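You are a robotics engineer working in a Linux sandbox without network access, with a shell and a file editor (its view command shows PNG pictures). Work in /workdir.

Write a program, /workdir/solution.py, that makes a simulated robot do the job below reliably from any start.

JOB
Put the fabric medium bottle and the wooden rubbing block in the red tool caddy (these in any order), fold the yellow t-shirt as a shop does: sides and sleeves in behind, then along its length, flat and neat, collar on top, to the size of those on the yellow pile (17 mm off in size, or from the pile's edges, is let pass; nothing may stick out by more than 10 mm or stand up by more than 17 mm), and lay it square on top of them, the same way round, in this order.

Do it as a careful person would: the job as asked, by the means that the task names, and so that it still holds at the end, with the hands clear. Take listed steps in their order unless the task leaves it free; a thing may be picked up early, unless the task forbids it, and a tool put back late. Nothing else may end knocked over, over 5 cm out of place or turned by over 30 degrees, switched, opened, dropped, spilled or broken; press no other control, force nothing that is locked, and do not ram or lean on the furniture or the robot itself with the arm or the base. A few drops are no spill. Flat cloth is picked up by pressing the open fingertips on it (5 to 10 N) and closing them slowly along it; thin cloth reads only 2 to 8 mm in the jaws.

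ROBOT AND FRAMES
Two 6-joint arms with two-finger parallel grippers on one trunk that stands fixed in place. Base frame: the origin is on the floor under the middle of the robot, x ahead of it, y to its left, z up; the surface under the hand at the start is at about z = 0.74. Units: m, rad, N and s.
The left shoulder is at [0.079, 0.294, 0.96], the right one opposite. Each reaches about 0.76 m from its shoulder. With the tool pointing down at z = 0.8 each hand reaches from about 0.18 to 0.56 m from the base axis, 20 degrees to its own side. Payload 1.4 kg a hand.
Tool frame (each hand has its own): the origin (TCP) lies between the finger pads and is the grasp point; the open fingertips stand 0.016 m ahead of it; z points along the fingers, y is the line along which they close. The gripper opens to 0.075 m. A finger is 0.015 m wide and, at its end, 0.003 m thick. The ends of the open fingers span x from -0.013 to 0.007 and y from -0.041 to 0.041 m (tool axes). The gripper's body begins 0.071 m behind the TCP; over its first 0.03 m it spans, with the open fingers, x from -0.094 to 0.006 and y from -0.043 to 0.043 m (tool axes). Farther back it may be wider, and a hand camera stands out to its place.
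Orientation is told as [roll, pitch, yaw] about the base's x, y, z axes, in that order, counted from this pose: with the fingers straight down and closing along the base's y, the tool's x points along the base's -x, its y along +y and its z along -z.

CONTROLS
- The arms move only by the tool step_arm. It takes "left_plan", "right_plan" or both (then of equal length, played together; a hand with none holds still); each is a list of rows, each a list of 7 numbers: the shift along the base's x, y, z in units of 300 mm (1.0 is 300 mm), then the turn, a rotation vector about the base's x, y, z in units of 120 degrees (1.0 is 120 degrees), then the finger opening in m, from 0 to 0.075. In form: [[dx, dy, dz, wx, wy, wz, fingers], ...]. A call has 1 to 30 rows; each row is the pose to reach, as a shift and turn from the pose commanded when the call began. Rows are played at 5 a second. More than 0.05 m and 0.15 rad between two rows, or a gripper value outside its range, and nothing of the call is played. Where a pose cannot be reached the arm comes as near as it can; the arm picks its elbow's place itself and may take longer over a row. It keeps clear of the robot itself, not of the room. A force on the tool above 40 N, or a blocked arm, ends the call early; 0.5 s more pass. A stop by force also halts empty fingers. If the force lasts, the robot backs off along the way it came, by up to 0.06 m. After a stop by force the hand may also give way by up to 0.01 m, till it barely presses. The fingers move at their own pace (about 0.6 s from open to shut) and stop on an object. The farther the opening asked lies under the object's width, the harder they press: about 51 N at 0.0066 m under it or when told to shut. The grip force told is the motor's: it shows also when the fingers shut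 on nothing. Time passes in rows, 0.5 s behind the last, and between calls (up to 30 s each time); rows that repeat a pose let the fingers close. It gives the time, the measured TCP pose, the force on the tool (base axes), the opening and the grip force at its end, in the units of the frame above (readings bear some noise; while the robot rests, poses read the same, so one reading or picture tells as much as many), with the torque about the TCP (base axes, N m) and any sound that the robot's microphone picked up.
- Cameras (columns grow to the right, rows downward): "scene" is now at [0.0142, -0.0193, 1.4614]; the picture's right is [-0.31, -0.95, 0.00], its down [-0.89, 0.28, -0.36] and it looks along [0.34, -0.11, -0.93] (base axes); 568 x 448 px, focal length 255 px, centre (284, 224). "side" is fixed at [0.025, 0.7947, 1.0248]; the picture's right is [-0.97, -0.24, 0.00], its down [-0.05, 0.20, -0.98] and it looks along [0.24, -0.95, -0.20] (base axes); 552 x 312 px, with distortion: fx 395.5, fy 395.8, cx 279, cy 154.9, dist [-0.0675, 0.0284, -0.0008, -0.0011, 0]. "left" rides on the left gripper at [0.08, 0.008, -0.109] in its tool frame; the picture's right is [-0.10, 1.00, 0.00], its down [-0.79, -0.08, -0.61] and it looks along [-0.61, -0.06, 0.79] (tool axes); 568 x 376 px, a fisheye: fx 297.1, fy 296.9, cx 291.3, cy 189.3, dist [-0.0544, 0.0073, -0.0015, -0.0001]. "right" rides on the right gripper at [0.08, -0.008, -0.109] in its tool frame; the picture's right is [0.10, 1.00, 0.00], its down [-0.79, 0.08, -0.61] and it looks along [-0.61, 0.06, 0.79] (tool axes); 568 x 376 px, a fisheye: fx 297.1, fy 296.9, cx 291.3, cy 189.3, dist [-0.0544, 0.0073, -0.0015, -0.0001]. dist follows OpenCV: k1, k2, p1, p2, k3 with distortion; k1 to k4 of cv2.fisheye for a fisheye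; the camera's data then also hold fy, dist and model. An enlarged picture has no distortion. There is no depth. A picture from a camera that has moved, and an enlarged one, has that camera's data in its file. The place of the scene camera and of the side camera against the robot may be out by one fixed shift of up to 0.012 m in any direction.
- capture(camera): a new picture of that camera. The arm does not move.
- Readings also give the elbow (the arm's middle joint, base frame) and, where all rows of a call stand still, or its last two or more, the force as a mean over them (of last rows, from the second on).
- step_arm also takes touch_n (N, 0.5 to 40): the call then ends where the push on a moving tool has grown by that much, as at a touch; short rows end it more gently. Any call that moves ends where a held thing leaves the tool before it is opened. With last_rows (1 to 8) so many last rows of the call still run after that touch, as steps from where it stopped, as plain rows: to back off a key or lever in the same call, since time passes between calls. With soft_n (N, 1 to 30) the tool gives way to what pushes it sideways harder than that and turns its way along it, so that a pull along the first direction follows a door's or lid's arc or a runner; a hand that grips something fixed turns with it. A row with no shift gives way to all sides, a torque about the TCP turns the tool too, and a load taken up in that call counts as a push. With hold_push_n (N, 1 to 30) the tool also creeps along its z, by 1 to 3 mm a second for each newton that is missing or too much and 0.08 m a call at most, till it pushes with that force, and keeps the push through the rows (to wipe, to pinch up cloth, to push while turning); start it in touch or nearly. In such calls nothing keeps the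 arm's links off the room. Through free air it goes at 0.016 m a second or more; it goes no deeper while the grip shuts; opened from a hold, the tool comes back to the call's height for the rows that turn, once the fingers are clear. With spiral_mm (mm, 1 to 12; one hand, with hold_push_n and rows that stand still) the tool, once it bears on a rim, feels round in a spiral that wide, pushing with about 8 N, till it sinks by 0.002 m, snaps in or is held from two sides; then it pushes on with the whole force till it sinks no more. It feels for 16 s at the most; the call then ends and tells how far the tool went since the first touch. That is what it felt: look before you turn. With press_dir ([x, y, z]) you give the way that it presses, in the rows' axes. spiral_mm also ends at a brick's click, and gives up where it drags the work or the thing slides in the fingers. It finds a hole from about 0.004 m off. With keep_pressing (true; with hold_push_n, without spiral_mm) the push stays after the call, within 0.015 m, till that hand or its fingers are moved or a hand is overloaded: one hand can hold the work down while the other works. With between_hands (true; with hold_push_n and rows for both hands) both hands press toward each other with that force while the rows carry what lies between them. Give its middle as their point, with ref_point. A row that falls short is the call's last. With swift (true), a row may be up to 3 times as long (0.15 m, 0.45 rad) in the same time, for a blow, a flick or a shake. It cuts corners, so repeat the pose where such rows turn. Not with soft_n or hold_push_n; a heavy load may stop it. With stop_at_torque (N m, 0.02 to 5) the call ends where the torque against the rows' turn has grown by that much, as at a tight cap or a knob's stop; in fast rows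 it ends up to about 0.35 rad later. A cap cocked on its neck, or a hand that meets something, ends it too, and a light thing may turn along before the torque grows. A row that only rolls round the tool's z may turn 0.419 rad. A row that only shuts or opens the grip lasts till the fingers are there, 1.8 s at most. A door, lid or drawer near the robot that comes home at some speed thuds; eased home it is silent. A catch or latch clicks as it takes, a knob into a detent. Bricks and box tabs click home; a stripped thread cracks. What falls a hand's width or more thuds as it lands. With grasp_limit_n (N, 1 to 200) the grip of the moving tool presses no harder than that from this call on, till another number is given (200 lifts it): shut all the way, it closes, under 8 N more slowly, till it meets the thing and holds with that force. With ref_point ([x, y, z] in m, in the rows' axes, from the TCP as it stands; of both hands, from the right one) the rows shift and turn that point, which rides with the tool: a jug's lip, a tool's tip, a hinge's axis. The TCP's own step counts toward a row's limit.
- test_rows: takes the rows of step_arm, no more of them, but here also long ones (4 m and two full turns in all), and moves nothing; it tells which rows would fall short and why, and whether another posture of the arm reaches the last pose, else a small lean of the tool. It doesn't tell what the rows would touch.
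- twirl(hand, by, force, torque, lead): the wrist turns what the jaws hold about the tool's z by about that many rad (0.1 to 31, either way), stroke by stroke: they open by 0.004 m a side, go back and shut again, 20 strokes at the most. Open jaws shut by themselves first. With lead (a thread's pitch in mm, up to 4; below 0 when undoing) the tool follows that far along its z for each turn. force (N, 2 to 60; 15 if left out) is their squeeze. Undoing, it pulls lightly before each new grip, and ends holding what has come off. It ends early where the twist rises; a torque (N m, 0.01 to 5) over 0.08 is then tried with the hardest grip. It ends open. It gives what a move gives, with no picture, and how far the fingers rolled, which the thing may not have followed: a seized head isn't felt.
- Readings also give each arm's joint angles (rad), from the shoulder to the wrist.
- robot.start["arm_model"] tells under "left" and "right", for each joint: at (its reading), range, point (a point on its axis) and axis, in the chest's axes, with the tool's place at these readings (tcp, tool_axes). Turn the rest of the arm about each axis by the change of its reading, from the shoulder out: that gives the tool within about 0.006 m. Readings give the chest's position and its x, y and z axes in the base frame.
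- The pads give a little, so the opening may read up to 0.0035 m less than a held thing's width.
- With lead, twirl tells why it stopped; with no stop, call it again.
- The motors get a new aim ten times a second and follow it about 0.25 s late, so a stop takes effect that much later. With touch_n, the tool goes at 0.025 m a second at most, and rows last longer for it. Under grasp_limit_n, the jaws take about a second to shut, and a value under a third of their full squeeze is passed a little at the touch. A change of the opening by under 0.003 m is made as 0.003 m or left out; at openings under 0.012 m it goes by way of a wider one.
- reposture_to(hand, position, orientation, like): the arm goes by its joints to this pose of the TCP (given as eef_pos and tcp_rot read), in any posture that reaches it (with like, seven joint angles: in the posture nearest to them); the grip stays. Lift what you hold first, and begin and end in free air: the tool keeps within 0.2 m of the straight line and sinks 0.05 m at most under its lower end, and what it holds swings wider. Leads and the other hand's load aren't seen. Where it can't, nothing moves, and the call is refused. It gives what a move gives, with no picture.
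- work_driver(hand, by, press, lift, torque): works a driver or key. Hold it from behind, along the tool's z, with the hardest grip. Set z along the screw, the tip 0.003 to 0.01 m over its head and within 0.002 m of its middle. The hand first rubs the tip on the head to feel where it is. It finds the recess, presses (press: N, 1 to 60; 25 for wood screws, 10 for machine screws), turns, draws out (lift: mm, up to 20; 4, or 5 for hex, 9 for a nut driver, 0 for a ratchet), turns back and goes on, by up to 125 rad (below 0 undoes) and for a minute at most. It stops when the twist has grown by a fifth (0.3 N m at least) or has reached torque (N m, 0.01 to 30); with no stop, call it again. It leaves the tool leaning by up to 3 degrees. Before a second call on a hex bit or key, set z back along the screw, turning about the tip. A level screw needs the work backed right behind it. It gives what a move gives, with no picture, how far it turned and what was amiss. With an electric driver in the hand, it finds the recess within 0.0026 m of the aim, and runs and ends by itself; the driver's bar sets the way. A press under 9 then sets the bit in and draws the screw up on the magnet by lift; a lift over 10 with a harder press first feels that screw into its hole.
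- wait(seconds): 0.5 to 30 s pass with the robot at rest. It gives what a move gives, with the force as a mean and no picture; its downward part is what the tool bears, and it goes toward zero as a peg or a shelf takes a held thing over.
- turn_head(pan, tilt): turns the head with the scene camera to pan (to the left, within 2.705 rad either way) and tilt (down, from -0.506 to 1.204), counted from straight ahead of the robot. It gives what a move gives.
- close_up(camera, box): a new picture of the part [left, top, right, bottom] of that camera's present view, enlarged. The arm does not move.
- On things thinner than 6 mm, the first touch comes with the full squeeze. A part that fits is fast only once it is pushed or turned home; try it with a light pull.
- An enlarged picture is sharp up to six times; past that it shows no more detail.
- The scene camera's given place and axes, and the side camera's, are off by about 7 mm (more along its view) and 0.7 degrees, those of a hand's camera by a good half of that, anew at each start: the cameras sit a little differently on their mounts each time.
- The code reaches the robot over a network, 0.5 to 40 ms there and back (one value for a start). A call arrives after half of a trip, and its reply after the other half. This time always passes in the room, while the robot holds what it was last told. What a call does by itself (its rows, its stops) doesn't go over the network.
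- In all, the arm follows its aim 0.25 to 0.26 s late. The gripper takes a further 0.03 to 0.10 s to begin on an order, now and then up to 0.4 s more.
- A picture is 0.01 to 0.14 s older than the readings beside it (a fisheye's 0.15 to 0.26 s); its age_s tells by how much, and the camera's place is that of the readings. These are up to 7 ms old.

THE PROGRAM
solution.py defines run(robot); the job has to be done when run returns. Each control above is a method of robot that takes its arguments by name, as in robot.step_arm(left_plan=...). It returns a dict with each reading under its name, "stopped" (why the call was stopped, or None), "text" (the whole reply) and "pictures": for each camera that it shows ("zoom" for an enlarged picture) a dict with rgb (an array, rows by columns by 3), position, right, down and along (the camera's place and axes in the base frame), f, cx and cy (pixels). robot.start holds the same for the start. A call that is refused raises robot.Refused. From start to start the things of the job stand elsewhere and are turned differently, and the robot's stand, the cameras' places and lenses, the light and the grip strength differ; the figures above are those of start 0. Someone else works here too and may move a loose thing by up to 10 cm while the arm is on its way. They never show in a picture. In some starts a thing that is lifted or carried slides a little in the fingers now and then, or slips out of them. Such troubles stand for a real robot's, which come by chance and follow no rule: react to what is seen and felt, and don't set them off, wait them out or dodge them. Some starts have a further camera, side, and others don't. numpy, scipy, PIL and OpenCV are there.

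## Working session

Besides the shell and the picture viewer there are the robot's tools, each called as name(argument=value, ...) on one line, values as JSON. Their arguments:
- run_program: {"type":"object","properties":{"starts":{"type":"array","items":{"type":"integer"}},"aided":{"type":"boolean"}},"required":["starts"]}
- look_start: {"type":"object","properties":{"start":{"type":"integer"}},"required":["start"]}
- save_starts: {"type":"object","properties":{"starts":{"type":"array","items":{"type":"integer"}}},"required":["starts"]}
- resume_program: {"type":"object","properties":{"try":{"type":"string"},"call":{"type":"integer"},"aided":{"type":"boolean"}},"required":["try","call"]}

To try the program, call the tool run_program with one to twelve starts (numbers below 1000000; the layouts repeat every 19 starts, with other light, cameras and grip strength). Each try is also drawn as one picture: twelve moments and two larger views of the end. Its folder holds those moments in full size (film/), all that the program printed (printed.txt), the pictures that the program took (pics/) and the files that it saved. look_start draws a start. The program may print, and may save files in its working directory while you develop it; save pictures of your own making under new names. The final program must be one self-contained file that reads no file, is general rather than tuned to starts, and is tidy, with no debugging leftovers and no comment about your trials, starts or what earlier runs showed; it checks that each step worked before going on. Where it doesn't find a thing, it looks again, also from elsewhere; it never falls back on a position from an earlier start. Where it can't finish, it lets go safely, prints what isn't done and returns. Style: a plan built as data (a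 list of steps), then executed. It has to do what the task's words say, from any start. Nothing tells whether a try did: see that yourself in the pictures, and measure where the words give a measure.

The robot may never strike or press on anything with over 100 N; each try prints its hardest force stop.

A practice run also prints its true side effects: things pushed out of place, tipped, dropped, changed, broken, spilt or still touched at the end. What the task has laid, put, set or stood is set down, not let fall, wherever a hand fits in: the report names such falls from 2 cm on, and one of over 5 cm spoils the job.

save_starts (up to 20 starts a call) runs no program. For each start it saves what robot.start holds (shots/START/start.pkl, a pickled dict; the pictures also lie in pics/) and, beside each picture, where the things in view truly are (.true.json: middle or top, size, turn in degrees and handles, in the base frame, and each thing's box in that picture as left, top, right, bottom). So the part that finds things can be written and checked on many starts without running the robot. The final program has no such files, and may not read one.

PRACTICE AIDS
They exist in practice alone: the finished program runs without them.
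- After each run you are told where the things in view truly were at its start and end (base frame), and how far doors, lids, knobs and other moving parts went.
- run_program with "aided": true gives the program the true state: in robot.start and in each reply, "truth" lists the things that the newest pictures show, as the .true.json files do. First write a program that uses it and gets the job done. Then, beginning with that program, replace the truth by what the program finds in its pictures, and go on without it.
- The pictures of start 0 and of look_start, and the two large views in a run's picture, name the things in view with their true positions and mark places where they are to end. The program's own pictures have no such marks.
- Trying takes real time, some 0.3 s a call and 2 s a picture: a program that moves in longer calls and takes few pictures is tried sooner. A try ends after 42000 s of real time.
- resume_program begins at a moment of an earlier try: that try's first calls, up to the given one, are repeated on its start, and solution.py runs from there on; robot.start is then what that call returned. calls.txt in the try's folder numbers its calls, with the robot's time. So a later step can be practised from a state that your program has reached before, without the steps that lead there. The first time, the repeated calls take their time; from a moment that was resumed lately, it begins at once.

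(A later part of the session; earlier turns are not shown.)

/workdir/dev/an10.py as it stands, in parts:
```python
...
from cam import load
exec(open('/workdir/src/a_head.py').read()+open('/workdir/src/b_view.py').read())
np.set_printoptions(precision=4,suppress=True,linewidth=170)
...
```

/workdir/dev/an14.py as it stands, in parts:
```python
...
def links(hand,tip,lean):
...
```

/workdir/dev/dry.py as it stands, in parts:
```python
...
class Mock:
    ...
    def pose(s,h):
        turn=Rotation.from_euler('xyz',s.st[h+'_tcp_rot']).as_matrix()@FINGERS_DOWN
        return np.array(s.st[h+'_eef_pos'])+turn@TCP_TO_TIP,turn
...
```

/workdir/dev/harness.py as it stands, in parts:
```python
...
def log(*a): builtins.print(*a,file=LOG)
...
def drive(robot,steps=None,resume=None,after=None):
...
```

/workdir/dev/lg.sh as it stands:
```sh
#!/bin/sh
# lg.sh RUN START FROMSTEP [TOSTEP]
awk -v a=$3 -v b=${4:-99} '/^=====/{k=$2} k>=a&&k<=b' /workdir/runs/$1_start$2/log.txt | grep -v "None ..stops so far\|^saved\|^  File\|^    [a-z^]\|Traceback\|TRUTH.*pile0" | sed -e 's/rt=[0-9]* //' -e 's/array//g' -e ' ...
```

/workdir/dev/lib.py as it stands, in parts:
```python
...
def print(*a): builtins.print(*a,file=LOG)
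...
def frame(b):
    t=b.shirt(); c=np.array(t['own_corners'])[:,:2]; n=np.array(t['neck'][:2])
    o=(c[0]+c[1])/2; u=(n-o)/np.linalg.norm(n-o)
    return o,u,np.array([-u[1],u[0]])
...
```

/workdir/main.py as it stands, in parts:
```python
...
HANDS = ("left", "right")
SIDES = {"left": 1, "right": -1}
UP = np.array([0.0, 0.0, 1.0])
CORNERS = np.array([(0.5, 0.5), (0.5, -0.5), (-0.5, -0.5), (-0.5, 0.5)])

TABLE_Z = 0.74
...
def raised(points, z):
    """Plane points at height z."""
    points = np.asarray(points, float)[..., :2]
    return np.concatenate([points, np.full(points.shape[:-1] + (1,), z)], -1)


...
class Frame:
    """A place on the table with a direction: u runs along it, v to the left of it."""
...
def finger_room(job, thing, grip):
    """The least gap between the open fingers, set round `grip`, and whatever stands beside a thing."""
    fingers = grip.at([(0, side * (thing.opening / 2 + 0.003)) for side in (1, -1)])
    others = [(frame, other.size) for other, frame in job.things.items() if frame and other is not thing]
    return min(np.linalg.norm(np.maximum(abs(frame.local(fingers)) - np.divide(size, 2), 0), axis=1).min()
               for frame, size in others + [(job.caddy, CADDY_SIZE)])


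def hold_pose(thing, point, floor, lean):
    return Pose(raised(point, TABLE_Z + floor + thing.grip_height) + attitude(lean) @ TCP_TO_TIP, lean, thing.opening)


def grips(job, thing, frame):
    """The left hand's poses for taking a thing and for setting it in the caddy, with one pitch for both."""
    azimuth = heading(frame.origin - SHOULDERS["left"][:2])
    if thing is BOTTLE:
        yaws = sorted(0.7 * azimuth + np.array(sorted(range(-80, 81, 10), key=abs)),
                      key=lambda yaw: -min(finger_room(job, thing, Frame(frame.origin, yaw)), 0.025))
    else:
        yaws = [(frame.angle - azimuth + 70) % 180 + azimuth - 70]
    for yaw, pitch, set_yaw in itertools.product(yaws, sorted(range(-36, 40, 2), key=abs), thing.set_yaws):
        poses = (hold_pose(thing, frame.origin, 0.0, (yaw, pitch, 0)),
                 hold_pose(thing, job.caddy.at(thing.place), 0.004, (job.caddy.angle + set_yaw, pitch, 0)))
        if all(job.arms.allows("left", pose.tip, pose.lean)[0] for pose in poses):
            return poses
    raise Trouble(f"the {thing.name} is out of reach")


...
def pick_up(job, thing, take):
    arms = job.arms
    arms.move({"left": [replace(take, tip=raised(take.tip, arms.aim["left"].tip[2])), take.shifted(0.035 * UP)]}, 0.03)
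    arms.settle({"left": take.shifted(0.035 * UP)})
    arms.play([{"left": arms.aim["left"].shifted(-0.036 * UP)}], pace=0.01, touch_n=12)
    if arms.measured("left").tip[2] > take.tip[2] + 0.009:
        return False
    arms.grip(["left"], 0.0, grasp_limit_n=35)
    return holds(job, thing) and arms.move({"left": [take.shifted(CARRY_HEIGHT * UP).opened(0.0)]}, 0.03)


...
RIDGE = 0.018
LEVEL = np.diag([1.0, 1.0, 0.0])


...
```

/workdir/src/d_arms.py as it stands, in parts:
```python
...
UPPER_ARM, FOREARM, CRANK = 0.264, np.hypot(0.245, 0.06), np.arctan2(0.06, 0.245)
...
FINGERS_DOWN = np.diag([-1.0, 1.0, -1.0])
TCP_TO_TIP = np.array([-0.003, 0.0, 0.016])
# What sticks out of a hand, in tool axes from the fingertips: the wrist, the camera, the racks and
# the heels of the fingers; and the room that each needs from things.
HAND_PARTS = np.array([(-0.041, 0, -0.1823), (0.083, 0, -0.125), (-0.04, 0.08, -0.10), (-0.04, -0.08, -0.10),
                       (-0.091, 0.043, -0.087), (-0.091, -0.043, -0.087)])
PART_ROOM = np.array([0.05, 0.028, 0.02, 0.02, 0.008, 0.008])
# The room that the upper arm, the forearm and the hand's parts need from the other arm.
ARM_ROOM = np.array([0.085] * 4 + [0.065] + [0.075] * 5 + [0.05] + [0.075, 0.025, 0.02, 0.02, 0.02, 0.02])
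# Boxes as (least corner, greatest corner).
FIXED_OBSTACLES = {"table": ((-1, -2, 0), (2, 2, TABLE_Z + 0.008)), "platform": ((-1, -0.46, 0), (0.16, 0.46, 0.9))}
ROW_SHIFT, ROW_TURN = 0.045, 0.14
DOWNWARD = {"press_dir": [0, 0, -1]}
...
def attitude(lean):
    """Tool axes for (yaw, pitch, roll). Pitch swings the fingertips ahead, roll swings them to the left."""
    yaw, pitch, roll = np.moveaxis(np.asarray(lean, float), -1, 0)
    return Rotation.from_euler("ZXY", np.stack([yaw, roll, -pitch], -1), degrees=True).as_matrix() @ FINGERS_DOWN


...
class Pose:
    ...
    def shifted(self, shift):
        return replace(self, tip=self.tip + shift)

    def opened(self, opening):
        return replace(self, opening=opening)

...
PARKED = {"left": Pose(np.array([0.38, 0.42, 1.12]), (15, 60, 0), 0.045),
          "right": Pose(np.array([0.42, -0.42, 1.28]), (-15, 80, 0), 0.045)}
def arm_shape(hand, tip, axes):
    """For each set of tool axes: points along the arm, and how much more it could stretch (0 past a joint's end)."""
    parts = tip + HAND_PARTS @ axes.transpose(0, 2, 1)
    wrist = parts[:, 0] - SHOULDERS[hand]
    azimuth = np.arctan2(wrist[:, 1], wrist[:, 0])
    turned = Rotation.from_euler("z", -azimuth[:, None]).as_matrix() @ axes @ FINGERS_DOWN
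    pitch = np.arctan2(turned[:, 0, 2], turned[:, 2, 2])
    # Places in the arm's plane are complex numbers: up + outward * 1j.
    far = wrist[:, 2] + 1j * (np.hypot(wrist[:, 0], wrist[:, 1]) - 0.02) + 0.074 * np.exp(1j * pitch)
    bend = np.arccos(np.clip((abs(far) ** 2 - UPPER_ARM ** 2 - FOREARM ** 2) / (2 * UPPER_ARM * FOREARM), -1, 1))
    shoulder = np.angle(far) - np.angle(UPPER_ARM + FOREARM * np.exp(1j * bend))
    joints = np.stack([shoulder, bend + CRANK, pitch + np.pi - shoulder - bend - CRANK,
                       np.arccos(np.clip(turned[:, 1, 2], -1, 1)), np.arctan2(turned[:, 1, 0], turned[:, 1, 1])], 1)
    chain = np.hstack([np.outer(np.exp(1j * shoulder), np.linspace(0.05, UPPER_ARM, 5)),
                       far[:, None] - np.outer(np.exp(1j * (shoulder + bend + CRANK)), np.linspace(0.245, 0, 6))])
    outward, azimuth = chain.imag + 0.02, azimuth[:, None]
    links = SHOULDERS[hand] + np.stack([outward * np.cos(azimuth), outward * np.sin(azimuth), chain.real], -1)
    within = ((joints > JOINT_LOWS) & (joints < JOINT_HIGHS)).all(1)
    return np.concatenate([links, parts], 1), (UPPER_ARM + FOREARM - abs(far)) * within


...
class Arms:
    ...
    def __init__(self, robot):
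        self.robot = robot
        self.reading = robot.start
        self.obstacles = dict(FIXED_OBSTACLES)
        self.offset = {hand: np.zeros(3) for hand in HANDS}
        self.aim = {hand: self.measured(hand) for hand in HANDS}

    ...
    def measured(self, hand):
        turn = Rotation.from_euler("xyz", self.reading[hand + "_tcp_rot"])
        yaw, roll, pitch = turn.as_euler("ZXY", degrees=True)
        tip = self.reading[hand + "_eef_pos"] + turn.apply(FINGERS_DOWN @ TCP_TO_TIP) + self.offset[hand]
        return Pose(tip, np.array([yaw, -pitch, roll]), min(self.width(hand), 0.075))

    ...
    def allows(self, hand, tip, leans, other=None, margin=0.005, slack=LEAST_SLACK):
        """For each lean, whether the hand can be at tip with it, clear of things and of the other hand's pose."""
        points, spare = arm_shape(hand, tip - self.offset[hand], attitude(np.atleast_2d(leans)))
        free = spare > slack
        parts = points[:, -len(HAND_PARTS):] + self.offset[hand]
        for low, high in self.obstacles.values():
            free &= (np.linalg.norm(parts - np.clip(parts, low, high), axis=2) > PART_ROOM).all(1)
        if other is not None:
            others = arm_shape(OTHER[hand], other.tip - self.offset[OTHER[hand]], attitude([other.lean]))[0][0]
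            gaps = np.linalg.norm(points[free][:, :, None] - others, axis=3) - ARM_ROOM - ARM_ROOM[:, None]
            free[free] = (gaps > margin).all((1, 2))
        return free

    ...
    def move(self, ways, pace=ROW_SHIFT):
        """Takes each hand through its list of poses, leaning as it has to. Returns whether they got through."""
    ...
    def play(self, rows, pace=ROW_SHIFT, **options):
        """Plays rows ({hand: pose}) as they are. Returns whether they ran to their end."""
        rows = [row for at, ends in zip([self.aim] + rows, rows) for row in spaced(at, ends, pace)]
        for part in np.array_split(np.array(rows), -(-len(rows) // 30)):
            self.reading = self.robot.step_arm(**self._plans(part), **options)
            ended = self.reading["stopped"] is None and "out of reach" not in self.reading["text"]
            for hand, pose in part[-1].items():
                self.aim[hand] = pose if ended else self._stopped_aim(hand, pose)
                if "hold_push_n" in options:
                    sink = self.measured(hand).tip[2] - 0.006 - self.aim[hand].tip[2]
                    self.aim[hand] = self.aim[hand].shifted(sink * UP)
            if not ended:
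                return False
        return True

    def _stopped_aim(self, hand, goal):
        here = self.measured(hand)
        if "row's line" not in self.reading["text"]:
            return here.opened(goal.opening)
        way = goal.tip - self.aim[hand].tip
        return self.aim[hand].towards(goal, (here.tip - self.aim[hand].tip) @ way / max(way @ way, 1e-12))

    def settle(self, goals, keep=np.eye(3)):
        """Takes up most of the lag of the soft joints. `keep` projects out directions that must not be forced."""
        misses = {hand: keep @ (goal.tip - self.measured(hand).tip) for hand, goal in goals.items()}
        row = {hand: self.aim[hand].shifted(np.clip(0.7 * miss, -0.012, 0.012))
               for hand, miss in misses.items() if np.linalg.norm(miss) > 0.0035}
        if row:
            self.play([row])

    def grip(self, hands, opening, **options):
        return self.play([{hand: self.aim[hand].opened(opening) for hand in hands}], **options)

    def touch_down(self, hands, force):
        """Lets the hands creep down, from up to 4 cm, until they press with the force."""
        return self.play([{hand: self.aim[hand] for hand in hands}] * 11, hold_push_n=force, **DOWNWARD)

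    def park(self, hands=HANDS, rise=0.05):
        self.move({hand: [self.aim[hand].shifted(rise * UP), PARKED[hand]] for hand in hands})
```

```bash
cd /workdir; python3 - <<'E'
p='src/d_arms.py'; s=open(p).read()
def rep(a,b):
    global s
    assert s.count(a)==1,(a,s.count(a)); s=s.replace(a,b)
rep('''PART_ROOM = np.array([0.05, 0.028, 0.02, 0.02, 0.008, 0.008])
# The room that the upper arm, the forearm and the hand's parts need from the other arm.
ARM_ROOM = np.array([0.085] * 4 + [0.065] + [0.075] * 5 + [0.05] + [0.075, 0.025, 0.02, 0.02, 0.02, 0.02])
# Boxes as (least corner, greatest corner).
FIXED_OBSTACLES = {"table": ((-1, -2, 0), (2, 2, TABLE_Z + 0.008)), "platform": ((-1, -0.46, 0), (0.16, 0.46, 0.9))}
''','''PART_ROOM = np.array([0.05, 0.028, 0.02, 0.02, 0.008, 0.008, 0.046])
WRIST_MOTOR = 0.06
# The room that the upper arm, the forearm and the hand's parts need from the other arm.
ARM_ROOM = np.array([0.085] * 4 + [0.065] + [0.075] * 5 + [0.05] + [0.075, 0.025, 0.02, 0.02, 0.02, 0.02, 0.02])
# Boxes as (least corner, greatest corner).
TABLE = (-1, -2, 0), (2, 2, TABLE_Z + 0.008)
PLATFORM = (-1, -0.46, 0), (0.163, 0.46, 0.9)
''')
rep('''# What sticks out of a hand, in tool axes from the fingertips: the wrist, the camera, the racks and
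# the heels of the fingers; and the room that each needs from things.''','''# What sticks out of a hand, in tool axes from the fingertips: the wrist, the camera, the racks and
# the heels of the fingers; and the room that each, and last the wrist's motor, needs from things.''')
rep('''                       far[:, None] - np.outer(np.exp(1j * (shoulder + bend + CRANK)), np.linspace(0.245, 0, 6))])
''','''                       far[:, None] - np.outer(np.exp(1j * (shoulder + bend + CRANK)), np.linspace(0.245, 0, 6)),
                       (far - (0.074 - 1j * WRIST_MOTOR) * np.exp(1j * pitch) * [1]).reshape(-1, 1)])
''')
rep('''    return np.concatenate([links, parts], 1),''','''    return np.concatenate([links[:, :-1], parts, links[:, -1:]], 1),''')
rep("self.obstacles = dict(FIXED_OBSTACLES)",'self.obstacles = {"table": TABLE}')
rep('''        parts = points[:, -len(HAND_PARTS):] + self.offset[hand]
        for low, high in self.obstacles.values():
''','''        parts = points[:, -len(PART_ROOM):]
        for low, high in [PLATFORM, *(np.subtract(box, self.offset[hand]) for box in self.obstacles.values())]:
''')
rep("self.aim[hand] = pose if ended else self._stopped_aim(hand, pose)","self.aim[hand] = pose if ended else self.measured(hand).opened(pose.opening)")
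a=s.index("    def _stopped_aim"); b=s.index("    def settle"); s=s[:a]+s[b:]
a=s.index("    def touch_down")
s=s[:a]+'''    def touch_down(self, hands, force):
        """Lets the hands creep down until they press with the force. Returns whether all of them do."""
        for _ in range(6):
            heights = {hand: self.measured(hand).tip[2] for hand in hands}
            self.play([{hand: self.aim[hand] for hand in hands}] * 3, hold_push_n=force, **DOWNWARD)
            hands = [hand for hand, z in heights.items()
                     if z - self.measured(hand).tip[2] > 0.0015 or self.reading[hand + "_wrist_force"][2] < force]
            if not hands:
                break
        return not hands

    def park(self, hands=HANDS, rise=0.05):
        """Takes the hands out of the scene camera's way, where the commanded poses are set anew."""
        self.move({hand: [self.aim[hand].shifted(rise * UP), PARKED[hand]] for hand in hands})
        for hand in hands:
            turn = Rotation.from_matrix(attitude(self.aim[hand].lean) @ FINGERS_DOWN)
            self.reading = self.robot.reposture_to(
                hand=hand, position=(self.aim[hand].tcp - self.offset[hand]).tolist(),
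                orientation=turn.as_euler("xyz").tolist(), like=list(self.reading[hand + "_joint angles"]))
'''
s=s.replace(" * np.exp(1j * pitch) * [1]).reshape(-1, 1)"," * np.exp(1j * pitch))[:, None]")
open(p,'w').write(s)

p='src/e_job.py'; s=open(p).read()
rep('''        poses = (hold_pose(thing, frame.origin, 0.0, (yaw, pitch, 0)),''','''        poses = (hold_pose(thing, roomiest(job, thing, Frame(frame.origin, yaw)).origin, 0.0, (yaw, pitch, 0)),''')
rep('''def hold_pose(''','''def roomiest(job, thing, grip):
    """The grip, shifted sideways so that a finger beside a neighbour goes down the middle of the gap."""
    play = (thing.opening - thing.size[1]) / 2
    return grip.shifted((0, max(np.linspace(-0.005, 0.005, 11), key=lambda aside: min(
        finger_room(job, thing, grip.shifted((0, aside))), play - abs(aside)))))


def hold_pose(''')
rep('''    arms.move({"left": [replace(take, tip=raised(take.tip, arms.aim["left"].tip[2])), take.shifted(0.035 * UP)]}, 0.03)
    arms.settle({"left": take.shifted(0.035 * UP)})
    arms.play([{"left": arms.aim["left"].shifted(-0.036 * UP)}], pace=0.01, touch_n=12)
''','''    above = take.shifted(0.048 * UP)
    arms.move({"left": [replace(take, tip=raised(take.tip, arms.aim["left"].tip[2])), above]}, 0.03)
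    for _ in range(2):
        arms.settle({"left": above}, keep=LEVEL)
    sink = max(arms.measured("left").tip[2] - take.tip[2], 0.04)
    arms.play([{"left": arms.aim["left"].shifted(-sink * UP)}], pace=0.01, touch_n=12)
''')
open(p,'w').write(s)
p='src/f_fold.py'; s=open(p).read()
rep("LEVEL = np.diag([1.0, 1.0, 0.0])\n","")
open(p,'w').write(s)
p='src/a_head.py'; s=open(p).read()
rep("UP = np.array([0.0, 0.0, 1.0])\n","UP = np.array([0.0, 0.0, 1.0])\nLEVEL = np.diag([1.0, 1.0, 0.0])\n")
open(p,'w').write(s)
E
sh dev/build.sh; python3 - <<'E'
import sys; sys.path.insert(0,'/workdir')
from main import *
np.set_printoptions(precision=3,suppress=True)
for tip,lean in [((.3606,-.6639,.76),(-97,10,-2)),((.3587,-.6388-.0163,.8059),(-96,8,-1)),((.4106,-.6033+.0045,.7744),(-93,36,-1)),((.4634,-.5904+.0097,.76),(-93,3,-1)),((.4,-.3,.8),(0,40,0))]:
    p,s=arm_shape('right',np.array(tip),attitude([lean])); print(p[0][[10,11,-1]],s)
E
cat > solution.py <<'E'
import sys; sys.path.insert(0,'/workdir/dev')
from harness import *
def after(k,job,spy):
    if k==0:
        for h in M.HANDS: log(h,job.arms.measured(h),job.arms.aim[h])
        log('wall',job.arms.obstacles['wall'],job.pile,job.table_edge); print(job.pile.origin.round(3),round(job.pile.angle,1))
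def run(robot): drive(robot,steps=[0,1,2],after=after)
E
```

```text
[[ 0.361 -0.668  1.02 ]
 [ 0.366 -0.673  0.947]
 [ 0.404 -0.72   0.952]] [0.057]
[[ 0.356 -0.666  1.066]
 [ 0.36  -0.671  0.992]
 [ 0.398 -0.717  0.997]] [0.053]
[[ 0.397 -0.512  1.016]
 [ 0.417 -0.525  0.946]
 [ 0.466 -0.555  0.965]] [0.133]
[[ 0.464 -0.612  1.018]
 [ 0.465 -0.612  0.944]
 [ 0.512 -0.649  0.945]] [0.023]
[[ 0.267 -0.3    1.023]
 [ 0.314 -0.3    0.966]
 [ 0.36  -0.3    1.005]] [0.319]
```

run_program(starts=[1,8,11,12,13,14,15,16,17,36,33,4], aided=true)

```text
start 1: the program ran to its end; ended at 60 s after 60 calls; force stops 0; side effects: none; picture: runs/018_start1/film.png
truly, at the start (base frame, m): fabric medium bottle middle [0.267, 0.031, 0.79], turned -107.0 degrees; tool caddy top [0.398, 0.195, 0.744], turned -90.0 degrees; wooden rubbing block middle [0.437, 0.059, 0.757], turned -46.0 degrees; yellow t-shirt middle [0.474, -0.19, 0.742], its own corners (two of the hem, then the upper outer ends) [[0.243, -0.023, 0.742], [0.243, -0.356, 0.742], [0.589, -0.442, 0.743], [0.589, 0.062, 0.743]], the middle of its top edge [0.677, -0.19, 0.742], 100% lying open; red tool caddy middle [0.398, 0.195, 0.76], turned -90.0 degrees
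truly, at the end (base frame, m): fabric medium bottle middle [0.35, 0.223, 0.794], turned -79.0 degrees; tool caddy top [0.398, 0.195, 0.744], turned -90.0 degrees; wooden rubbing block middle [0.449, 0.209, 0.761], turned -77.0 degrees; yellow t-shirt middle [0.474, -0.19, 0.742], its own corners (two of the hem, then the upper outer ends) [[0.243, -0.023, 0.742], [0.243, -0.356, 0.742], [0.589, -0.442, 0.743], [0.589, 0.062, 0.743]], the middle of its top edge [0.677, -0.19, 0.742], 100% lying open; red tool caddy middle [0.398, 0.195, 0.76], turned -90.0 degrees
[ 0.42  -0.568] -5.4

start 8: the program ran to its end; ended at 61 s after 61 calls; force stops 0; side effects: none; picture: runs/018_start8/film.png
truly, at the start (base frame, m): fabric medium bottle middle [0.376, 0.038, 0.79], turned -61.0 degrees; tool caddy top [0.448, 0.145, 0.744], turned -90.0 degrees; wooden rubbing block middle [0.529, 0.032, 0.757], turned -89.0 degrees; yellow t-shirt middle [0.524, -0.24, 0.742], its own corners (two of the hem, then the upper outer ends) [[0.293, -0.073, 0.742], [0.293, -0.406, 0.742], [0.639, -0.492, 0.743], [0.639, 0.012, 0.743]], the middle of its top edge [0.727, -0.24, 0.742], 100% lying open; red tool caddy middle [0.448, 0.145, 0.76], turned -90.0 degrees
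truly, at the end (base frame, m): fabric medium bottle middle [0.415, 0.187, 0.794], turned -32.0 degrees; tool caddy top [0.448, 0.151, 0.744], turned -91.0 degrees; wooden rubbing block middle [0.489, 0.149, 0.761], turned -82.0 degrees; yellow t-shirt middle [0.524, -0.24, 0.742], its own corners (two of the hem, then the upper outer ends) [[0.293, -0.073, 0.742], [0.293, -0.406, 0.742], [0.639, -0.492, 0.743], [0.639, 0.012, 0.743]], the middle of its top edge [0.727, -0.24, 0.742], 100% lying open
[ 0.417 -0.618] 7.1

start 11: the program ran to its end; ended at 60 s after 62 calls; force stops 0; side effects: none; picture: runs/018_start11/film.png
truly, at the start (base frame, m): fabric medium bottle middle [0.247, -0.004, 0.79], turned -87.0 degrees; tool caddy top [0.398, 0.145, 0.744], turned -90.0 degrees; wooden rubbing block middle [0.406, 0.013, 0.757], turned -63.0 degrees; yellow t-shirt middle [0.474, -0.24, 0.742], its own corners (two of the hem, then the upper outer ends) [[0.243, -0.073, 0.742], [0.243, -0.406, 0.742], [0.589, -0.492, 0.743], [0.589, 0.012, 0.743]], the middle of its top edge [0.677, -0.24, 0.742], 100% lying open; title plaque middle [0.518, 0.625, 0.767], turned -90.0 degrees; red tool caddy middle [0.398, 0.145, 0.76], turned -90.0 degrees; flank fin middle [0.578, 0.574, 0.771], turned -90.0 degrees; little crown middle [0.578, 0.675, 0.771], turned -90.0 degrees; winder middle [0.638, 0.58, 0.774], turned -90.0 degrees
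truly, at the end (base frame, m): fabric medium bottle middle [0.355, 0.176, 0.794], turned -55.0 degrees; tool caddy top [0.398, 0.145, 0.744], turned -90.0 degrees; wooden rubbing block middle [0.44, 0.153, 0.761], turned -76.0 degrees; yellow t-shirt middle [0.474, -0.24, 0.742], its own corners (two of the hem, then the upper outer ends) [[0.243, -0.073, 0.742], [0.243, -0.406, 0.742], [0.589, -0.492, 0.743], [0.589, 0.012, 0.743]], the middle of its top edge [0.677, -0.24, 0.742], 100% lying open; title plaque middle [0.518, 0.625, 0.767], turned -90.0 degrees; flank fin middle [0.578, 0.574, 0.771], turned -90.0 degrees
[ 0.405 -0.615] 9.7

start 12: the program ran to its end; ended at 61 s after 62 calls; force stops 0; side effects: none; picture: runs/018_start12/film.png
truly, at the start (base frame, m): fabric medium bottle middle [0.248, 0.003, 0.79], turned -98.0 degrees; tool caddy top [0.348, 0.145, 0.744], turned -90.0 degrees; wooden rubbing block middle [0.365, -0.035, 0.757], turned -79.0 degrees; yellow t-shirt middle [0.424, -0.24, 0.742], its own corners (two of the hem, then the upper outer ends) [[0.193, -0.073, 0.742], [0.193, -0.406, 0.742], [0.539, -0.492, 0.743], [0.539, 0.012, 0.743]], the middle of its top edge [0.627, -0.24, 0.742], 100% lying open; red tool caddy middle [0.348, 0.145, 0.76], turned -90.0 degrees
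truly, at the end (base frame, m): fabric medium bottle middle [0.313, 0.169, 0.794], turned -68.0 degrees; tool caddy top [0.348, 0.145, 0.744], turned -90.0 degrees; wooden rubbing block middle [0.386, 0.139, 0.761], turned -79.0 degrees; yellow t-shirt middle [0.423, -0.237, 0.742], its own corners (two of the hem, then the upper outer ends) [[0.191, -0.071, 0.742], [0.194, -0.404, 0.742], [0.537, -0.489, 0.742], [0.538, 0.015, 0.742]], the middle of its top edge [0.625, -0.236, 0.742], 100% lying open; flank fin middle [0.528, 0.574, 0.771], turned -90.0 degrees; title plaque middle [0.468, 0.625, 0.767], turned -90.0 degrees; winder middle [0.588, 0.58, 0.774], turned -90.0 degrees
[ 0.335 -0.62 ] 4.6

start 13: the program ran to its end; ended at 60 s after 61 calls; force stops 0; side effects: none; picture: runs/018_start13/film.png
truly, at the start (base frame, m): fabric medium bottle middle [0.375, 0.123, 0.79], turned -67.0 degrees; tool caddy top [0.498, 0.245, 0.744], turned -90.0 degrees; wooden rubbing block middle [0.545, 0.115, 0.757], turned -69.0 degrees; yellow t-shirt middle [0.574, -0.14, 0.742], its own corners (two of the hem, then the upper outer ends) [[0.343, 0.027, 0.742], [0.343, -0.306, 0.742], [0.689, -0.392, 0.743], [0.689, 0.112, 0.743]], the middle of its top edge [0.777, -0.14, 0.742], 100% lying open; red tool caddy middle [0.498, 0.245, 0.76], turned -90.0 degrees
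truly, at the end (base frame, m): fabric medium bottle middle [0.468, 0.275, 0.794], turned -54.0 degrees; tool caddy top [0.498, 0.246, 0.744], turned -90.0 degrees; wooden rubbing block middle [0.543, 0.257, 0.761], turned -78.0 degrees; yellow t-shirt middle [0.574, -0.14, 0.742], its own corners (two of the hem, then the upper outer ends) [[0.343, 0.027, 0.742], [0.343, -0.306, 0.742], [0.689, -0.392, 0.743], [0.689, 0.112, 0.743]], the middle of its top edge [0.777, -0.14, 0.742], 100% lying open; red tool caddy middle [0.498, 0.246, 0.76], turned -90.0 degrees
[ 0.499 -0.535] 4.3

start 14: the program ran to its end; ended at 62 s after 60 calls; force stops 0; side effects: none; picture: runs/018_start14/film.png
truly, at the start (base frame, m): fabric medium bottle middle [0.364, -0.038, 0.79], turned -62.0 degrees; tool caddy top [0.448, 0.095, 0.744], turned -90.0 degrees; wooden rubbing block middle [0.527, -0.011, 0.757], turned -94.0 degrees; yellow t-shirt middle [0.524, -0.29, 0.742], its own corners (two of the hem, then the upper outer ends) [[0.293, -0.123, 0.742], [0.293, -0.456, 0.742], [0.639, -0.542, 0.743], [0.639, -0.038, 0.743]], the middle of its top edge [0.727, -0.29, 0.742], 100% lying open; title plaque middle [0.568, 0.575, 0.767], turned -90.0 degrees; flank fin middle [0.628, 0.524, 0.771], turned -90.0 degrees; red tool caddy middle [0.448, 0.095, 0.76], turned -90.0 degrees; little crown middle [0.628, 0.625, 0.771], turned -90.0 degrees
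truly, at the end (base frame, m): fabric medium bottle middle [0.417, 0.129, 0.794], turned -37.0 degrees; tool caddy top [0.448, 0.099, 0.744], turned -90.0 degrees; wooden rubbing block middle [0.492, 0.1, 0.761], turned -79.0 degrees; yellow t-shirt middle [0.524, -0.29, 0.742], its own corners (two of the hem, then the upper outer ends) [[0.293, -0.123, 0.742], [0.293, -0.456, 0.742], [0.639, -0.542, 0.743], [0.639, -0.038, 0.743]], the middle of its top edge [0.727, -0.29, 0.742], 100% lying open; title plaque middle [0.568, 0.575, 0.767], turned -90.0 degrees
[ 0.489 -0.663] -10.7

start 15: the program ran to its end; ended at 62 s after 61 calls; force stops 0; side effects: none; picture: runs/018_start15/film.png
truly, at the start (base frame, m): fabric medium bottle middle [0.348, 0.028, 0.79], turned -97.0 degrees; tool caddy top [0.398, 0.145, 0.744], turned -90.0 degrees; wooden rubbing block middle [0.374, -0.037, 0.757], turned -98.0 degrees; yellow t-shirt middle [0.474, -0.24, 0.742], its own corners (two of the hem, then the upper outer ends) [[0.243, -0.073, 0.742], [0.243, -0.406, 0.742], [0.589, -0.492, 0.743], [0.589, 0.013, 0.743]], the middle of its top edge [0.677, -0.24, 0.742], 100% lying open; red tool caddy middle [0.398, 0.145, 0.76], turned -90.0 degrees
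truly, at the end (base frame, m): fabric medium bottle middle [0.353, 0.185, 0.794], turned -46.0 degrees; tool caddy top [0.397, 0.151, 0.744], turned -90.0 degrees; wooden rubbing block middle [0.444, 0.166, 0.761], turned -79.0 degrees; yellow t-shirt middle [0.473, -0.235, 0.742], its own corners (two of the hem, then the upper outer ends) [[0.245, -0.066, 0.742], [0.241, -0.398, 0.742], [0.584, -0.489, 0.742], [0.59, 0.014, 0.741]], the middle of its top edge [0.676, -0.238, 0.742], 100% lying open; title plaque middle [0.518, 0.625, 0.767], turned -90.0 degrees; flank fin middle [0.578, 0.574, 0.771], turned -90.0 degrees
[ 0.392 -0.611] -16.3

start 16: the program ran to its end; ended at 57 s after 61 calls; force stops 0; side effects: none; picture: runs/018_start16/film.png
truly, at the start (base frame, m): fabric medium bottle middle [0.33, 0.092, 0.79], turned -56.0 degrees; tool caddy top [0.448, 0.245, 0.744], turned -90.0 degrees; wooden rubbing block middle [0.419, 0.131, 0.757], turned -87.0 degrees; yellow t-shirt middle [0.524, -0.14, 0.742], its own corners (two of the hem, then the upper outer ends) [[0.293, 0.027, 0.742], [0.293, -0.306, 0.742], [0.639, -0.392, 0.743], [0.639, 0.113, 0.743]], the middle of its top edge [0.727, -0.14, 0.742], 100% lying open; red tool caddy middle [0.448, 0.245, 0.76], turned -90.0 degrees
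truly, at the end (base frame, m): fabric medium bottle middle [0.411, 0.282, 0.794], turned -38.0 degrees; tool caddy top [0.448, 0.248, 0.744], turned -91.0 degrees; wooden rubbing block middle [0.485, 0.248, 0.761], turned -78.0 degrees; yellow t-shirt middle [0.524, -0.14, 0.742], its own corners (two of the hem, then the upper outer ends) [[0.293, 0.027, 0.742], [0.293, -0.306, 0.742], [0.639, -0.392, 0.743], [0.639, 0.113, 0.743]], the middle of its top edge [0.727, -0.14, 0.742], 100% lying open; red tool caddy middle [0.448, 0.248, 0.76], turned -91.0 degrees
[ 0.381 -0.545] -1.2

start 17: the program ran to its end; ended at 70 s after 69 calls; force stops 0; side effects: none; picture: runs/018_start17/film.png
truly, at the start (base frame, m): fabric medium bottle middle [0.247, -0.006, 0.79], turned -114.0 degrees; tool caddy top [0.348, 0.145, 0.744], turned -90.0 degrees; wooden rubbing block middle [0.443, 0.043, 0.757], turned -90.0 degrees; yellow t-shirt middle [0.424, -0.24, 0.742], its own corners (two of the hem, then the upper outer ends) [[0.193, -0.073, 0.742], [0.193, -0.406, 0.742], [0.539, -0.492, 0.743], [0.539, 0.012, 0.743]], the middle of its top edge [0.627, -0.24, 0.742], 100% lying open; red tool caddy middle [0.348, 0.145, 0.76], turned -90.0 degrees
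truly, at the end (base frame, m): fabric medium bottle middle [0.321, 0.185, 0.794], turned -84.0 degrees; tool caddy top [0.349, 0.153, 0.744], turned -88.0 degrees; wooden rubbing block middle [0.39, 0.192, 0.761], turned -83.0 degrees; yellow t-shirt middle [0.424, -0.24, 0.742], its own corners (two of the hem, then the upper outer ends) [[0.193, -0.073, 0.742], [0.193, -0.406, 0.742], [0.539, -0.492, 0.743], [0.539, 0.012, 0.743]], the middle of its top edge [0.627, -0.24, 0.742], 100% lying open; title plaque middle [0.468, 0.625, 0.767], turned -90.0 degrees; flank fin middle [0.528, 0.574, 0.771], turned -90.0 degrees; winder middle [0.588, 0.58, 0.774], turned -90.0 degrees
[ 0.327 -0.646] 5.1

start 36: the program ran to its end; ended at 64 s after 64 calls; force stops 0; side effects: none; picture: runs/018_start36/film.png
truly, at the start (base frame, m): fabric medium bottle middle [0.247, -0.006, 0.79], turned -114.0 degrees; tool caddy top [0.348, 0.145, 0.744], turned -90.0 degrees; wooden rubbing block middle [0.443, 0.043, 0.757], turned -90.0 degrees; yellow t-shirt middle [0.424, -0.24, 0.742], its own corners (two of the hem, then the upper outer ends) [[0.193, -0.073, 0.742], [0.193, -0.406, 0.742], [0.539, -0.492, 0.743], [0.539, 0.012, 0.743]], the middle of its top edge [0.627, -0.24, 0.742], 100% lying open; red tool caddy middle [0.348, 0.145, 0.76], turned -90.0 degrees
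truly, at the end (base frame, m): fabric medium bottle middle [0.311, 0.185, 0.794], turned -83.0 degrees; tool caddy top [0.347, 0.151, 0.744], turned -90.0 degrees; wooden rubbing block middle [0.393, 0.171, 0.761], turned -78.0 degrees; yellow t-shirt middle [0.424, -0.24, 0.742], its own corners (two of the hem, then the upper outer ends) [[0.193, -0.073, 0.742], [0.193, -0.406, 0.742], [0.539, -0.492, 0.743], [0.539, 0.012, 0.743]], the middle of its top edge [0.627, -0.24, 0.742], 100% lying open; flank fin middle [0.528, 0.574, 0.771], turned -90.0 degrees; title plaque middle [0.468, 0.625, 0.767], turned -90.0 degrees
[ 0.321 -0.635] 4.7

start 33: the program ran to its end; ended at 64 s after 62 calls; force stops 0; side effects: none; picture: runs/018_start33/film.png
truly, at the start (base frame, m): fabric medium bottle middle [0.364, -0.038, 0.79], turned -62.0 degrees; tool caddy top [0.448, 0.095, 0.744], turned -90.0 degrees; wooden rubbing block middle [0.527, -0.011, 0.757], turned -94.0 degrees; yellow t-shirt middle [0.524, -0.29, 0.742], its own corners (two of the hem, then the upper outer ends) [[0.293, -0.123, 0.742], [0.293, -0.456, 0.742], [0.639, -0.542, 0.743], [0.639, -0.038, 0.743]], the middle of its top edge [0.727, -0.29, 0.742], 100% lying open; title plaque middle [0.568, 0.575, 0.767], turned -90.0 degrees; flank fin middle [0.628, 0.524, 0.771], turned -90.0 degrees; little crown middle [0.628, 0.625, 0.771], turned -90.0 degrees; slotted board middle [0.658, 0.575, 0.752], turned -90.0 degrees; winder middle [0.688, 0.53, 0.774], turned -90.0 degrees; red tool caddy middle [0.448, 0.095, 0.76], turned -90.0 degrees; flank fin middle [0.688, 0.619, 0.771], turned -90.0 degrees; tail fin middle [0.748, 0.521, 0.78], turned -90.0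 degrees
truly, at the end (base frame, m): fabric medium bottle middle [0.411, 0.116, 0.794], turned -38.0 degrees; tool caddy top [0.448, 0.096, 0.744], turned -89.0 degrees; wooden rubbing block middle [0.494, 0.107, 0.761], turned -79.0 degrees; yellow t-shirt middle [0.524, -0.29, 0.742], its own corners (two of the hem, then the upper outer ends) [[0.293, -0.123, 0.742], [0.293, -0.456, 0.742], [0.639, -0.542, 0.743], [0.639, -0.038, 0.743]], the middle of its top edge [0.727, -0.29, 0.742], 100% lying open
[ 0.486 -0.664] -11.1

start 4: the program ran to its end; ended at 59 s after 63 calls; force stops 0; side effects: none; picture: runs/018_start4/film.png
truly, at the start (base frame, m): fabric medium bottle middle [0.442, 0.109, 0.79], turned -67.0 degrees; tool caddy top [0.498, 0.245, 0.744], turned -90.0 degrees; wooden rubbing block middle [0.563, 0.14, 0.757], turned -83.0 degrees; yellow t-shirt middle [0.574, -0.14, 0.742], its own corners (two of the hem, then the upper outer ends) [[0.343, 0.027, 0.742], [0.343, -0.306, 0.742], [0.689, -0.392, 0.743], [0.689, 0.113, 0.743]], the middle of its top edge [0.777, -0.14, 0.742], 100% lying open; red tool caddy middle [0.498, 0.245, 0.76], turned -90.0 degrees
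truly, at the end (base frame, m): fabric medium bottle middle [0.456, 0.265, 0.794], turned -55.0 degrees; tool caddy top [0.498, 0.245, 0.744], turned -90.0 degrees; wooden rubbing block middle [0.539, 0.247, 0.761], turned -76.0 degrees; yellow t-shirt middle [0.574, -0.14, 0.742], its own corners (two of the hem, then the upper outer ends) [[0.343, 0.027, 0.742], [0.343, -0.306, 0.742], [0.689, -0.392, 0.743], [0.689, 0.113, 0.743]], the middle of its top edge [0.777, -0.14, 0.742], 100% lying open; red tool caddy middle [0.498, 0.245, 0.76], turned -90.0 degrees
[ 0.447 -0.474] -1.7
```

```bash
cd /workdir; W=150 dev/lg.sh 018 17 1 | grep -v "close_up\|capture\|TRUTH" | head -70; for s in 1 8 11 12 13 14 15 16 33; do grep -h "TRUTH (last seen) pile " runs/018_start$s/log.txt | tail -1; grep -h "^wall" runs/018_start$s/log.txt; done
```

```text
===== 1 put the bottle in the caddy
 > find_caddy Frame(origin=([0.35 , 0.1437]), angle=0.0)
 > look_for Frame(origin=([ 0.2476, -0.0084]), angle=0.0)
#20 t=18.2 move<hover_over n=12 L p=[ 0.2522 -0.0107 0.8712] e=[ 3 -1 1] lean=[-41 -2 0] F=[-2.2, 3.2, -0.7] w=0.075 g=0.1
 > register (([-0.0064, -0.0446, -0.005 , 0.0655, -0.0915, 0.0188]), 686)
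 > hover_over Frame(origin=([0.2527, 0.0147]), angle=0.0)
#23 t=19.6 move<pick_up n=3 L p=[0.2514 0.0173 0.8279] e=[-3 4 4] lean=[-39 -3 0] F=[-1.0, 0.4, 2.2] w=0.075 g=0.1
#24 t=20.3 settle<pick_up n=1 L p=[0.2563 0.0116 0.8255] e=[-1 1 2] lean=[-39 -2 0] F=[-3.9, 5.9, 1.5] w=0.075 g=0.1
#25 t=22.8 pick_up<put_in_caddy n=5 L p=[0.2562 0.0113 0.7775] e=[-1 1 3] lean=[-39 -2 0] F=[-1.1, -0.4, 2.5] w=0.075 g=0.1
#26 t=25.2 grip<pick_up n=1 L p=[0.2566 0.0107 0.7763] e=[0 1 2] lean=[-39 -2 0] F=[-4.5, 5.0, 0.8] w=0.0379 g=28.7
#28 t=26.4 move<pick_up n=3 L p=[0.2565 0.0094 0.8317] e=[ 2 -4 -4] lean=[-39 -1 0] F=[0.3, -0.5, -3.8] w=0.0379 g=29.1
#30 t=28.0 move<set_in_caddy n=4 L p=[ 0.3022 -0.0053 0.8383] e=[ 2 1 -2] lean=[-11 -1 0] F=[-0.1, -0.5, 0.0] w=0.0379 g=29.2
 > register (([-0.0031, -0.0432, -0.0031, 0.0891, -0.0302, -0.0299]), 642)
 > find_caddy Frame(origin=([0.354 , 0.1877]), angle=0.0)
#33 t=30.2 move<set_in_caddy n=8 L p=[0.308 0.2032 0.8396] e=[ 2 -2 0] lean=[-9 -3 0] F=[4.7, -1.6, -1.7] w=0.0379 g=28.8
#34 t=32.4 set_in_caddy<put_in_caddy n=9 L p=[0.3049 0.2057 0.8143] e=[0 0 0] lean=[-10 -2 0] F=[5.4, -1.8, 2.8] w=0.0379 g=28.5
 ! stopped in row 5 (left hand): the force on the tool changed by as much as was asked; the commanded pose now lies on the row's line, as far along as
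#35 t=33.3 set_in_caddy<put_in_caddy n=2 L p=[0.3313 0.1871 0.8399] e=[5 0 0] lean=[-11 0 0] F=[-3.7, 2.5, -1.1] w=0.0379 g=28.8
#36 t=34.0 settle<set_in_caddy n=1 L p=[0.3267 0.1877 0.8396] e=[4 0 0] lean=[-11 -1 0] F=[6.1, -1.1, -2.3] w=0.0379 g=29.0
#37 t=37.5 set_in_caddy<put_in_caddy n=9 L p=[0.3232 0.1878 0.7779] e=[0 0 0] lean=[-11 -2 0] F=[5.1, -1.4, 0.0] w=0.038 g=29.5
 ! stopped in row 9 (left hand): the force on the tool changed by as much as was asked; the commanded pose now lies on the row's line, as far along as
#38 t=38.4 grip<set_down_and_clear n=1 L p=[0.325 0.187 0.7787] e=[ 2 -1 1] lean=[-11 -2 0] F=[-4.7, 2.6, 1.2] w=0.056 g=0.1
#40 t=41.4 move<park n=12 L p=[0.376 0.4185 1.1166] e=[-4 -2 -3] lean=[16 58 -1] F=[-0.9, -1.7, -2.6] w=0.045 g=0.0
#41 t=42.1 park<set_down_and_clear reposture_to {'hand': 'left', 'position': [0.36501355699312293, 0.41267292545787, 1.1254019237886468], 'orientation
 > find_caddy Frame(origin=([0.35 , 0.1457]), angle=0.0)
 > look_for Frame(origin=([0.3219, 0.1787]), angle=0.0)
offsets {'left': ([0.0002, 0.0034, 0. ]), 'right': ([-0.0002, -0.0034, 0.006 ])}
===== 2 put the block in the caddy
 > find_caddy Frame(origin=([0.35 , 0.1457]), angle=0.0)
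 > look_for Frame(origin=([0.44 , 0.0407]), angle=0.0)
#45 t=45.6 move<hover_over n=11 L p=[0.4505 0.0359 0.8271] e=[ 7 -2 2] lean=[-1 4 0] F=[-7.9, 4.4, -1.5] w=0.064 g=0.0
 > register (([ 0.009 , -0.015 , 0.0146, -0.0495, -0.1193, 0.0106]), 556)
 > hover_over Frame(origin=([0.4425, 0.0392]), angle=0.0)
#48 t=46.9 move<pick_up n=3 L p=[0.4409 0.0391 0.8015] e=[-5 2 4] lean=[1 0 1] F=[-0.6, 0.6, 2.8] w=0.064 g=0.1
#49 t=47.6 settle<pick_up n=1 L p=[0.4501 0.0344 0.7998] e=[ 1 -1 2] lean=[1 1 0] F=[-9.2, 5.8, 0.2] w=0.064 g=0.0
#50 t=48.3 settle<pick_up n=1 L p=[0.4442 0.0389 0.7958] e=[-1 1 -2] lean=[1 0 1] F=[7.7, -4.6, -1.2] w=0.064 g=0.1
#51 t=50.7 pick_up<put_in_caddy n=5 L p=[0.4458 0.0368 0.7563] e=[ 0 -1 4] lean=[1 0 0] F=[-0.7, -2.2, 5.0] w=0.0639 g=0.0
#52 t=52.7 grip<pick_up n=1 L p=[0.4451 0.0399 0.7559] e=[0 2 4] lean=[0 0 1] F=[-6.7, 4.5, 4.1] w=0.0417 g=30.1
#54 t=53.9 move<pick_up n=2 L p=[0.4465 0.0375 0.8073] e=[ 1 0 -3] lean=[0 0 0] F=[7.8, -3.7, -2.7] w=0.0417 g=29.5
#56 t=56.0 move<set_in_caddy n=6 L p=[ 0.2994 -0.0012 0.8111] e=[-1 3 -3] lean=[11 0 1] F=[5.2, -4.8, -2.5] w=0.0417 g=29.7
 > register (([-0.0133, -0.0073, -0.0012, -0.0332, -0.0372, 0.0019]), 546)
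 > find_caddy Frame(origin=([0.366 , 0.1707]), angle=0.0)
#59 t=58.5 move<set_in_caddy n=9 L p=[0.4004 0.1677 0.8153] e=[-1 -1 1] lean=[13 0 1] F=[6.9, -1.5, -2.3] w=0.0417 g=30.2
#60 t=60.4 set_in_caddy<put_in_caddy n=9 L p=[0.4013 0.169 0.7923] e=[0 0 0] lean=[12 0 1] F=[-2.2, -0.1, -2.1] w=0.0417 g=29.6
 ! stopped in row 4 (left hand): the force on the tool changed by as much as was asked; the commanded pose now lies on the row's line, as far along as
#61 t=61.4 set_in_caddy<put_in_caddy n=2 L p=[0.3882 0.1709 0.8133] e=[ 0 0 -1] lean=[12 0 0] F=[6.3, -1.6, -3.3] w=0.0417 g=29.5
#62 t=63.3 set_in_caddy<put_in_caddy n=9 L p=[0.3863 0.1705 0.7911] e=[0 0 0] lean=[12 0 0] F=[0.0, 0.1, -0.9] w=0.0417 g=29.8
 ! stopped in row 5 (left hand): the force on the tool changed by as much as was asked; the commanded pose now lies on the row's line, as far along as
#63 t=64.3 set_in_caddy<put_in_caddy n=2 L p=[0.3775 0.1731 0.8142] e=[ 2 -1 0] lean=[12 0 0] F=[5.5, -2.1, -2.1] w=0.0417 g=29.4
#64 t=66.2 set_down_and_clear<put_in_caddy n=9 L p=[0.3746 0.1738 0.793 ] e=[0 0 0] lean=[12 -1 0] F=[-6.2, 1.4, 1.0] w=0.0417 g=29.6
 ! stopped in row 5 (left hand): the force on the tool changed by as much as was asked; the commanded pose now lies on the row's line, as far along as
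#65 t=67.2 grip<set_down_and_clear n=1 L p=[0.3758 0.1726 0.7938] e=[ 1 -1 1] lean=[12 0 -1] F=[5.5, -2.2, 2.6] w=0.0556 g=0.0
#67 t=69.7 move<park n=10 L p=[0.3752 0.4229 1.1128] e=[-5 3 -7] lean=[17 58 0] F=[-0.6, -0.2, -3.3] w=0.0447 g=0.1
#68 t=70.5 park<set_down_and_clear reposture_to {'hand': 'left', 'position': [0.3693387712588885, 0.4349845981417458, 1.1120243139207568], 'orientatio
 > find_caddy Frame(origin=([0.3507, 0.1504]), angle=2.2025983333587646)
 > look_for Frame(origin=([0.3912, 0.1897]), angle=7.594643592834473)
offsets {'left': ([-0.0042, -0.019 , 0.0134]), 'right': ([-0.0002, -0.0034, 0.006 ])}
TRUTH (last seen) pile {'centre': [0.424, -0.567, 0.771], 'yaw': -95.0, 'tilt': 0}
wall ((-1, -2, 0), (2, np.float64(-0.7439999999999999), 2)) Frame(origin=array([ 0.4204, -0.5678]), angle=np.float64(-5.374285843955725)) 0.19200000000000003
TRUTH (last seen) pile {'centre': [0.416, -0.618, 0.771], 'yaw': -82.0, 'tilt': 0}
wall ((-1, -2, 0), (2, np.float64(-0.7899999999999999), 2)) Frame(origin=array([ 0.4173, -0.6183]), angle=np.float64(7.134022147053978)) 0.2520000000000001
TRUTH (last seen) pile {'centre': [0.406, -0.611, 0.771], 'yaw': -80.0, 'tilt': 0}
wall ((-1, -2, 0), (2, np.float64(-0.7959999999999999), 2)) Frame(origin=array([ 0.405 , -0.6146]), angle=np.float64(9.713975061471738)) 0.20000000000000004
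TRUTH (last seen) pile {'centre': [0.345, -0.611, 0.771], 'yaw': -85.0, 'tilt': 0}
wall ((-1, -2, 0), (2, np.float64(-0.7999999999999999), 2)) Frame(origin=array([ 0.3346, -0.6198]), angle=np.float64(4.639195601162933)) 0.154
TRUTH (last seen) pile {'centre': [0.501, -0.533, 0.771], 'yaw': -85.0, 'tilt': 0}
wall ((-1, -2, 0), (2, np.float64(-0.6919999999999998), 2)) Frame(origin=array([ 0.4986, -0.5347]), angle=np.float64(4.348324638769048)) 0.29800000000000015
TRUTH (last seen) pile {'centre': [0.483, -0.669, 0.771], 'yaw': -100.0, 'tilt': 0}
wall ((-1, -2, 0), (2, np.float64(-0.834), 2)) Frame(origin=array([ 0.4886, -0.6631]), angle=np.float64(-10.696589129061081)) 0.2560000000000001
TRUTH (last seen) pile {'centre': [0.394, -0.614, 0.771], 'yaw': -106.0, 'tilt': 0}
wall ((-1, -2, 0), (2, np.float64(-0.7879999999999999), 2)) Frame(origin=array([ 0.3916, -0.6106]), angle=np.float64(-16.30580847540972)) 0.19600000000000004
TRUTH (last seen) pile {'centre': [0.391, -0.537, 0.771], 'yaw': -91.0, 'tilt': 0}
wall ((-1, -2, 0), (2, np.float64(-0.6979999999999998), 2)) Frame(origin=array([ 0.3812, -0.5447]), angle=np.float64(-1.1838919521308178)) 0.24000000000000007
TRUTH (last seen) pile {'centre': [0.483, -0.669, 0.771], 'yaw': -100.0, 'tilt': 0}
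wall ((-1, -2, 0), (2, np.float64(-0.836), 2)) Frame(origin=array([ 0.4855, -0.6643]), angle=np.float64(-11.116069457297302)) 0.2540000000000001
```

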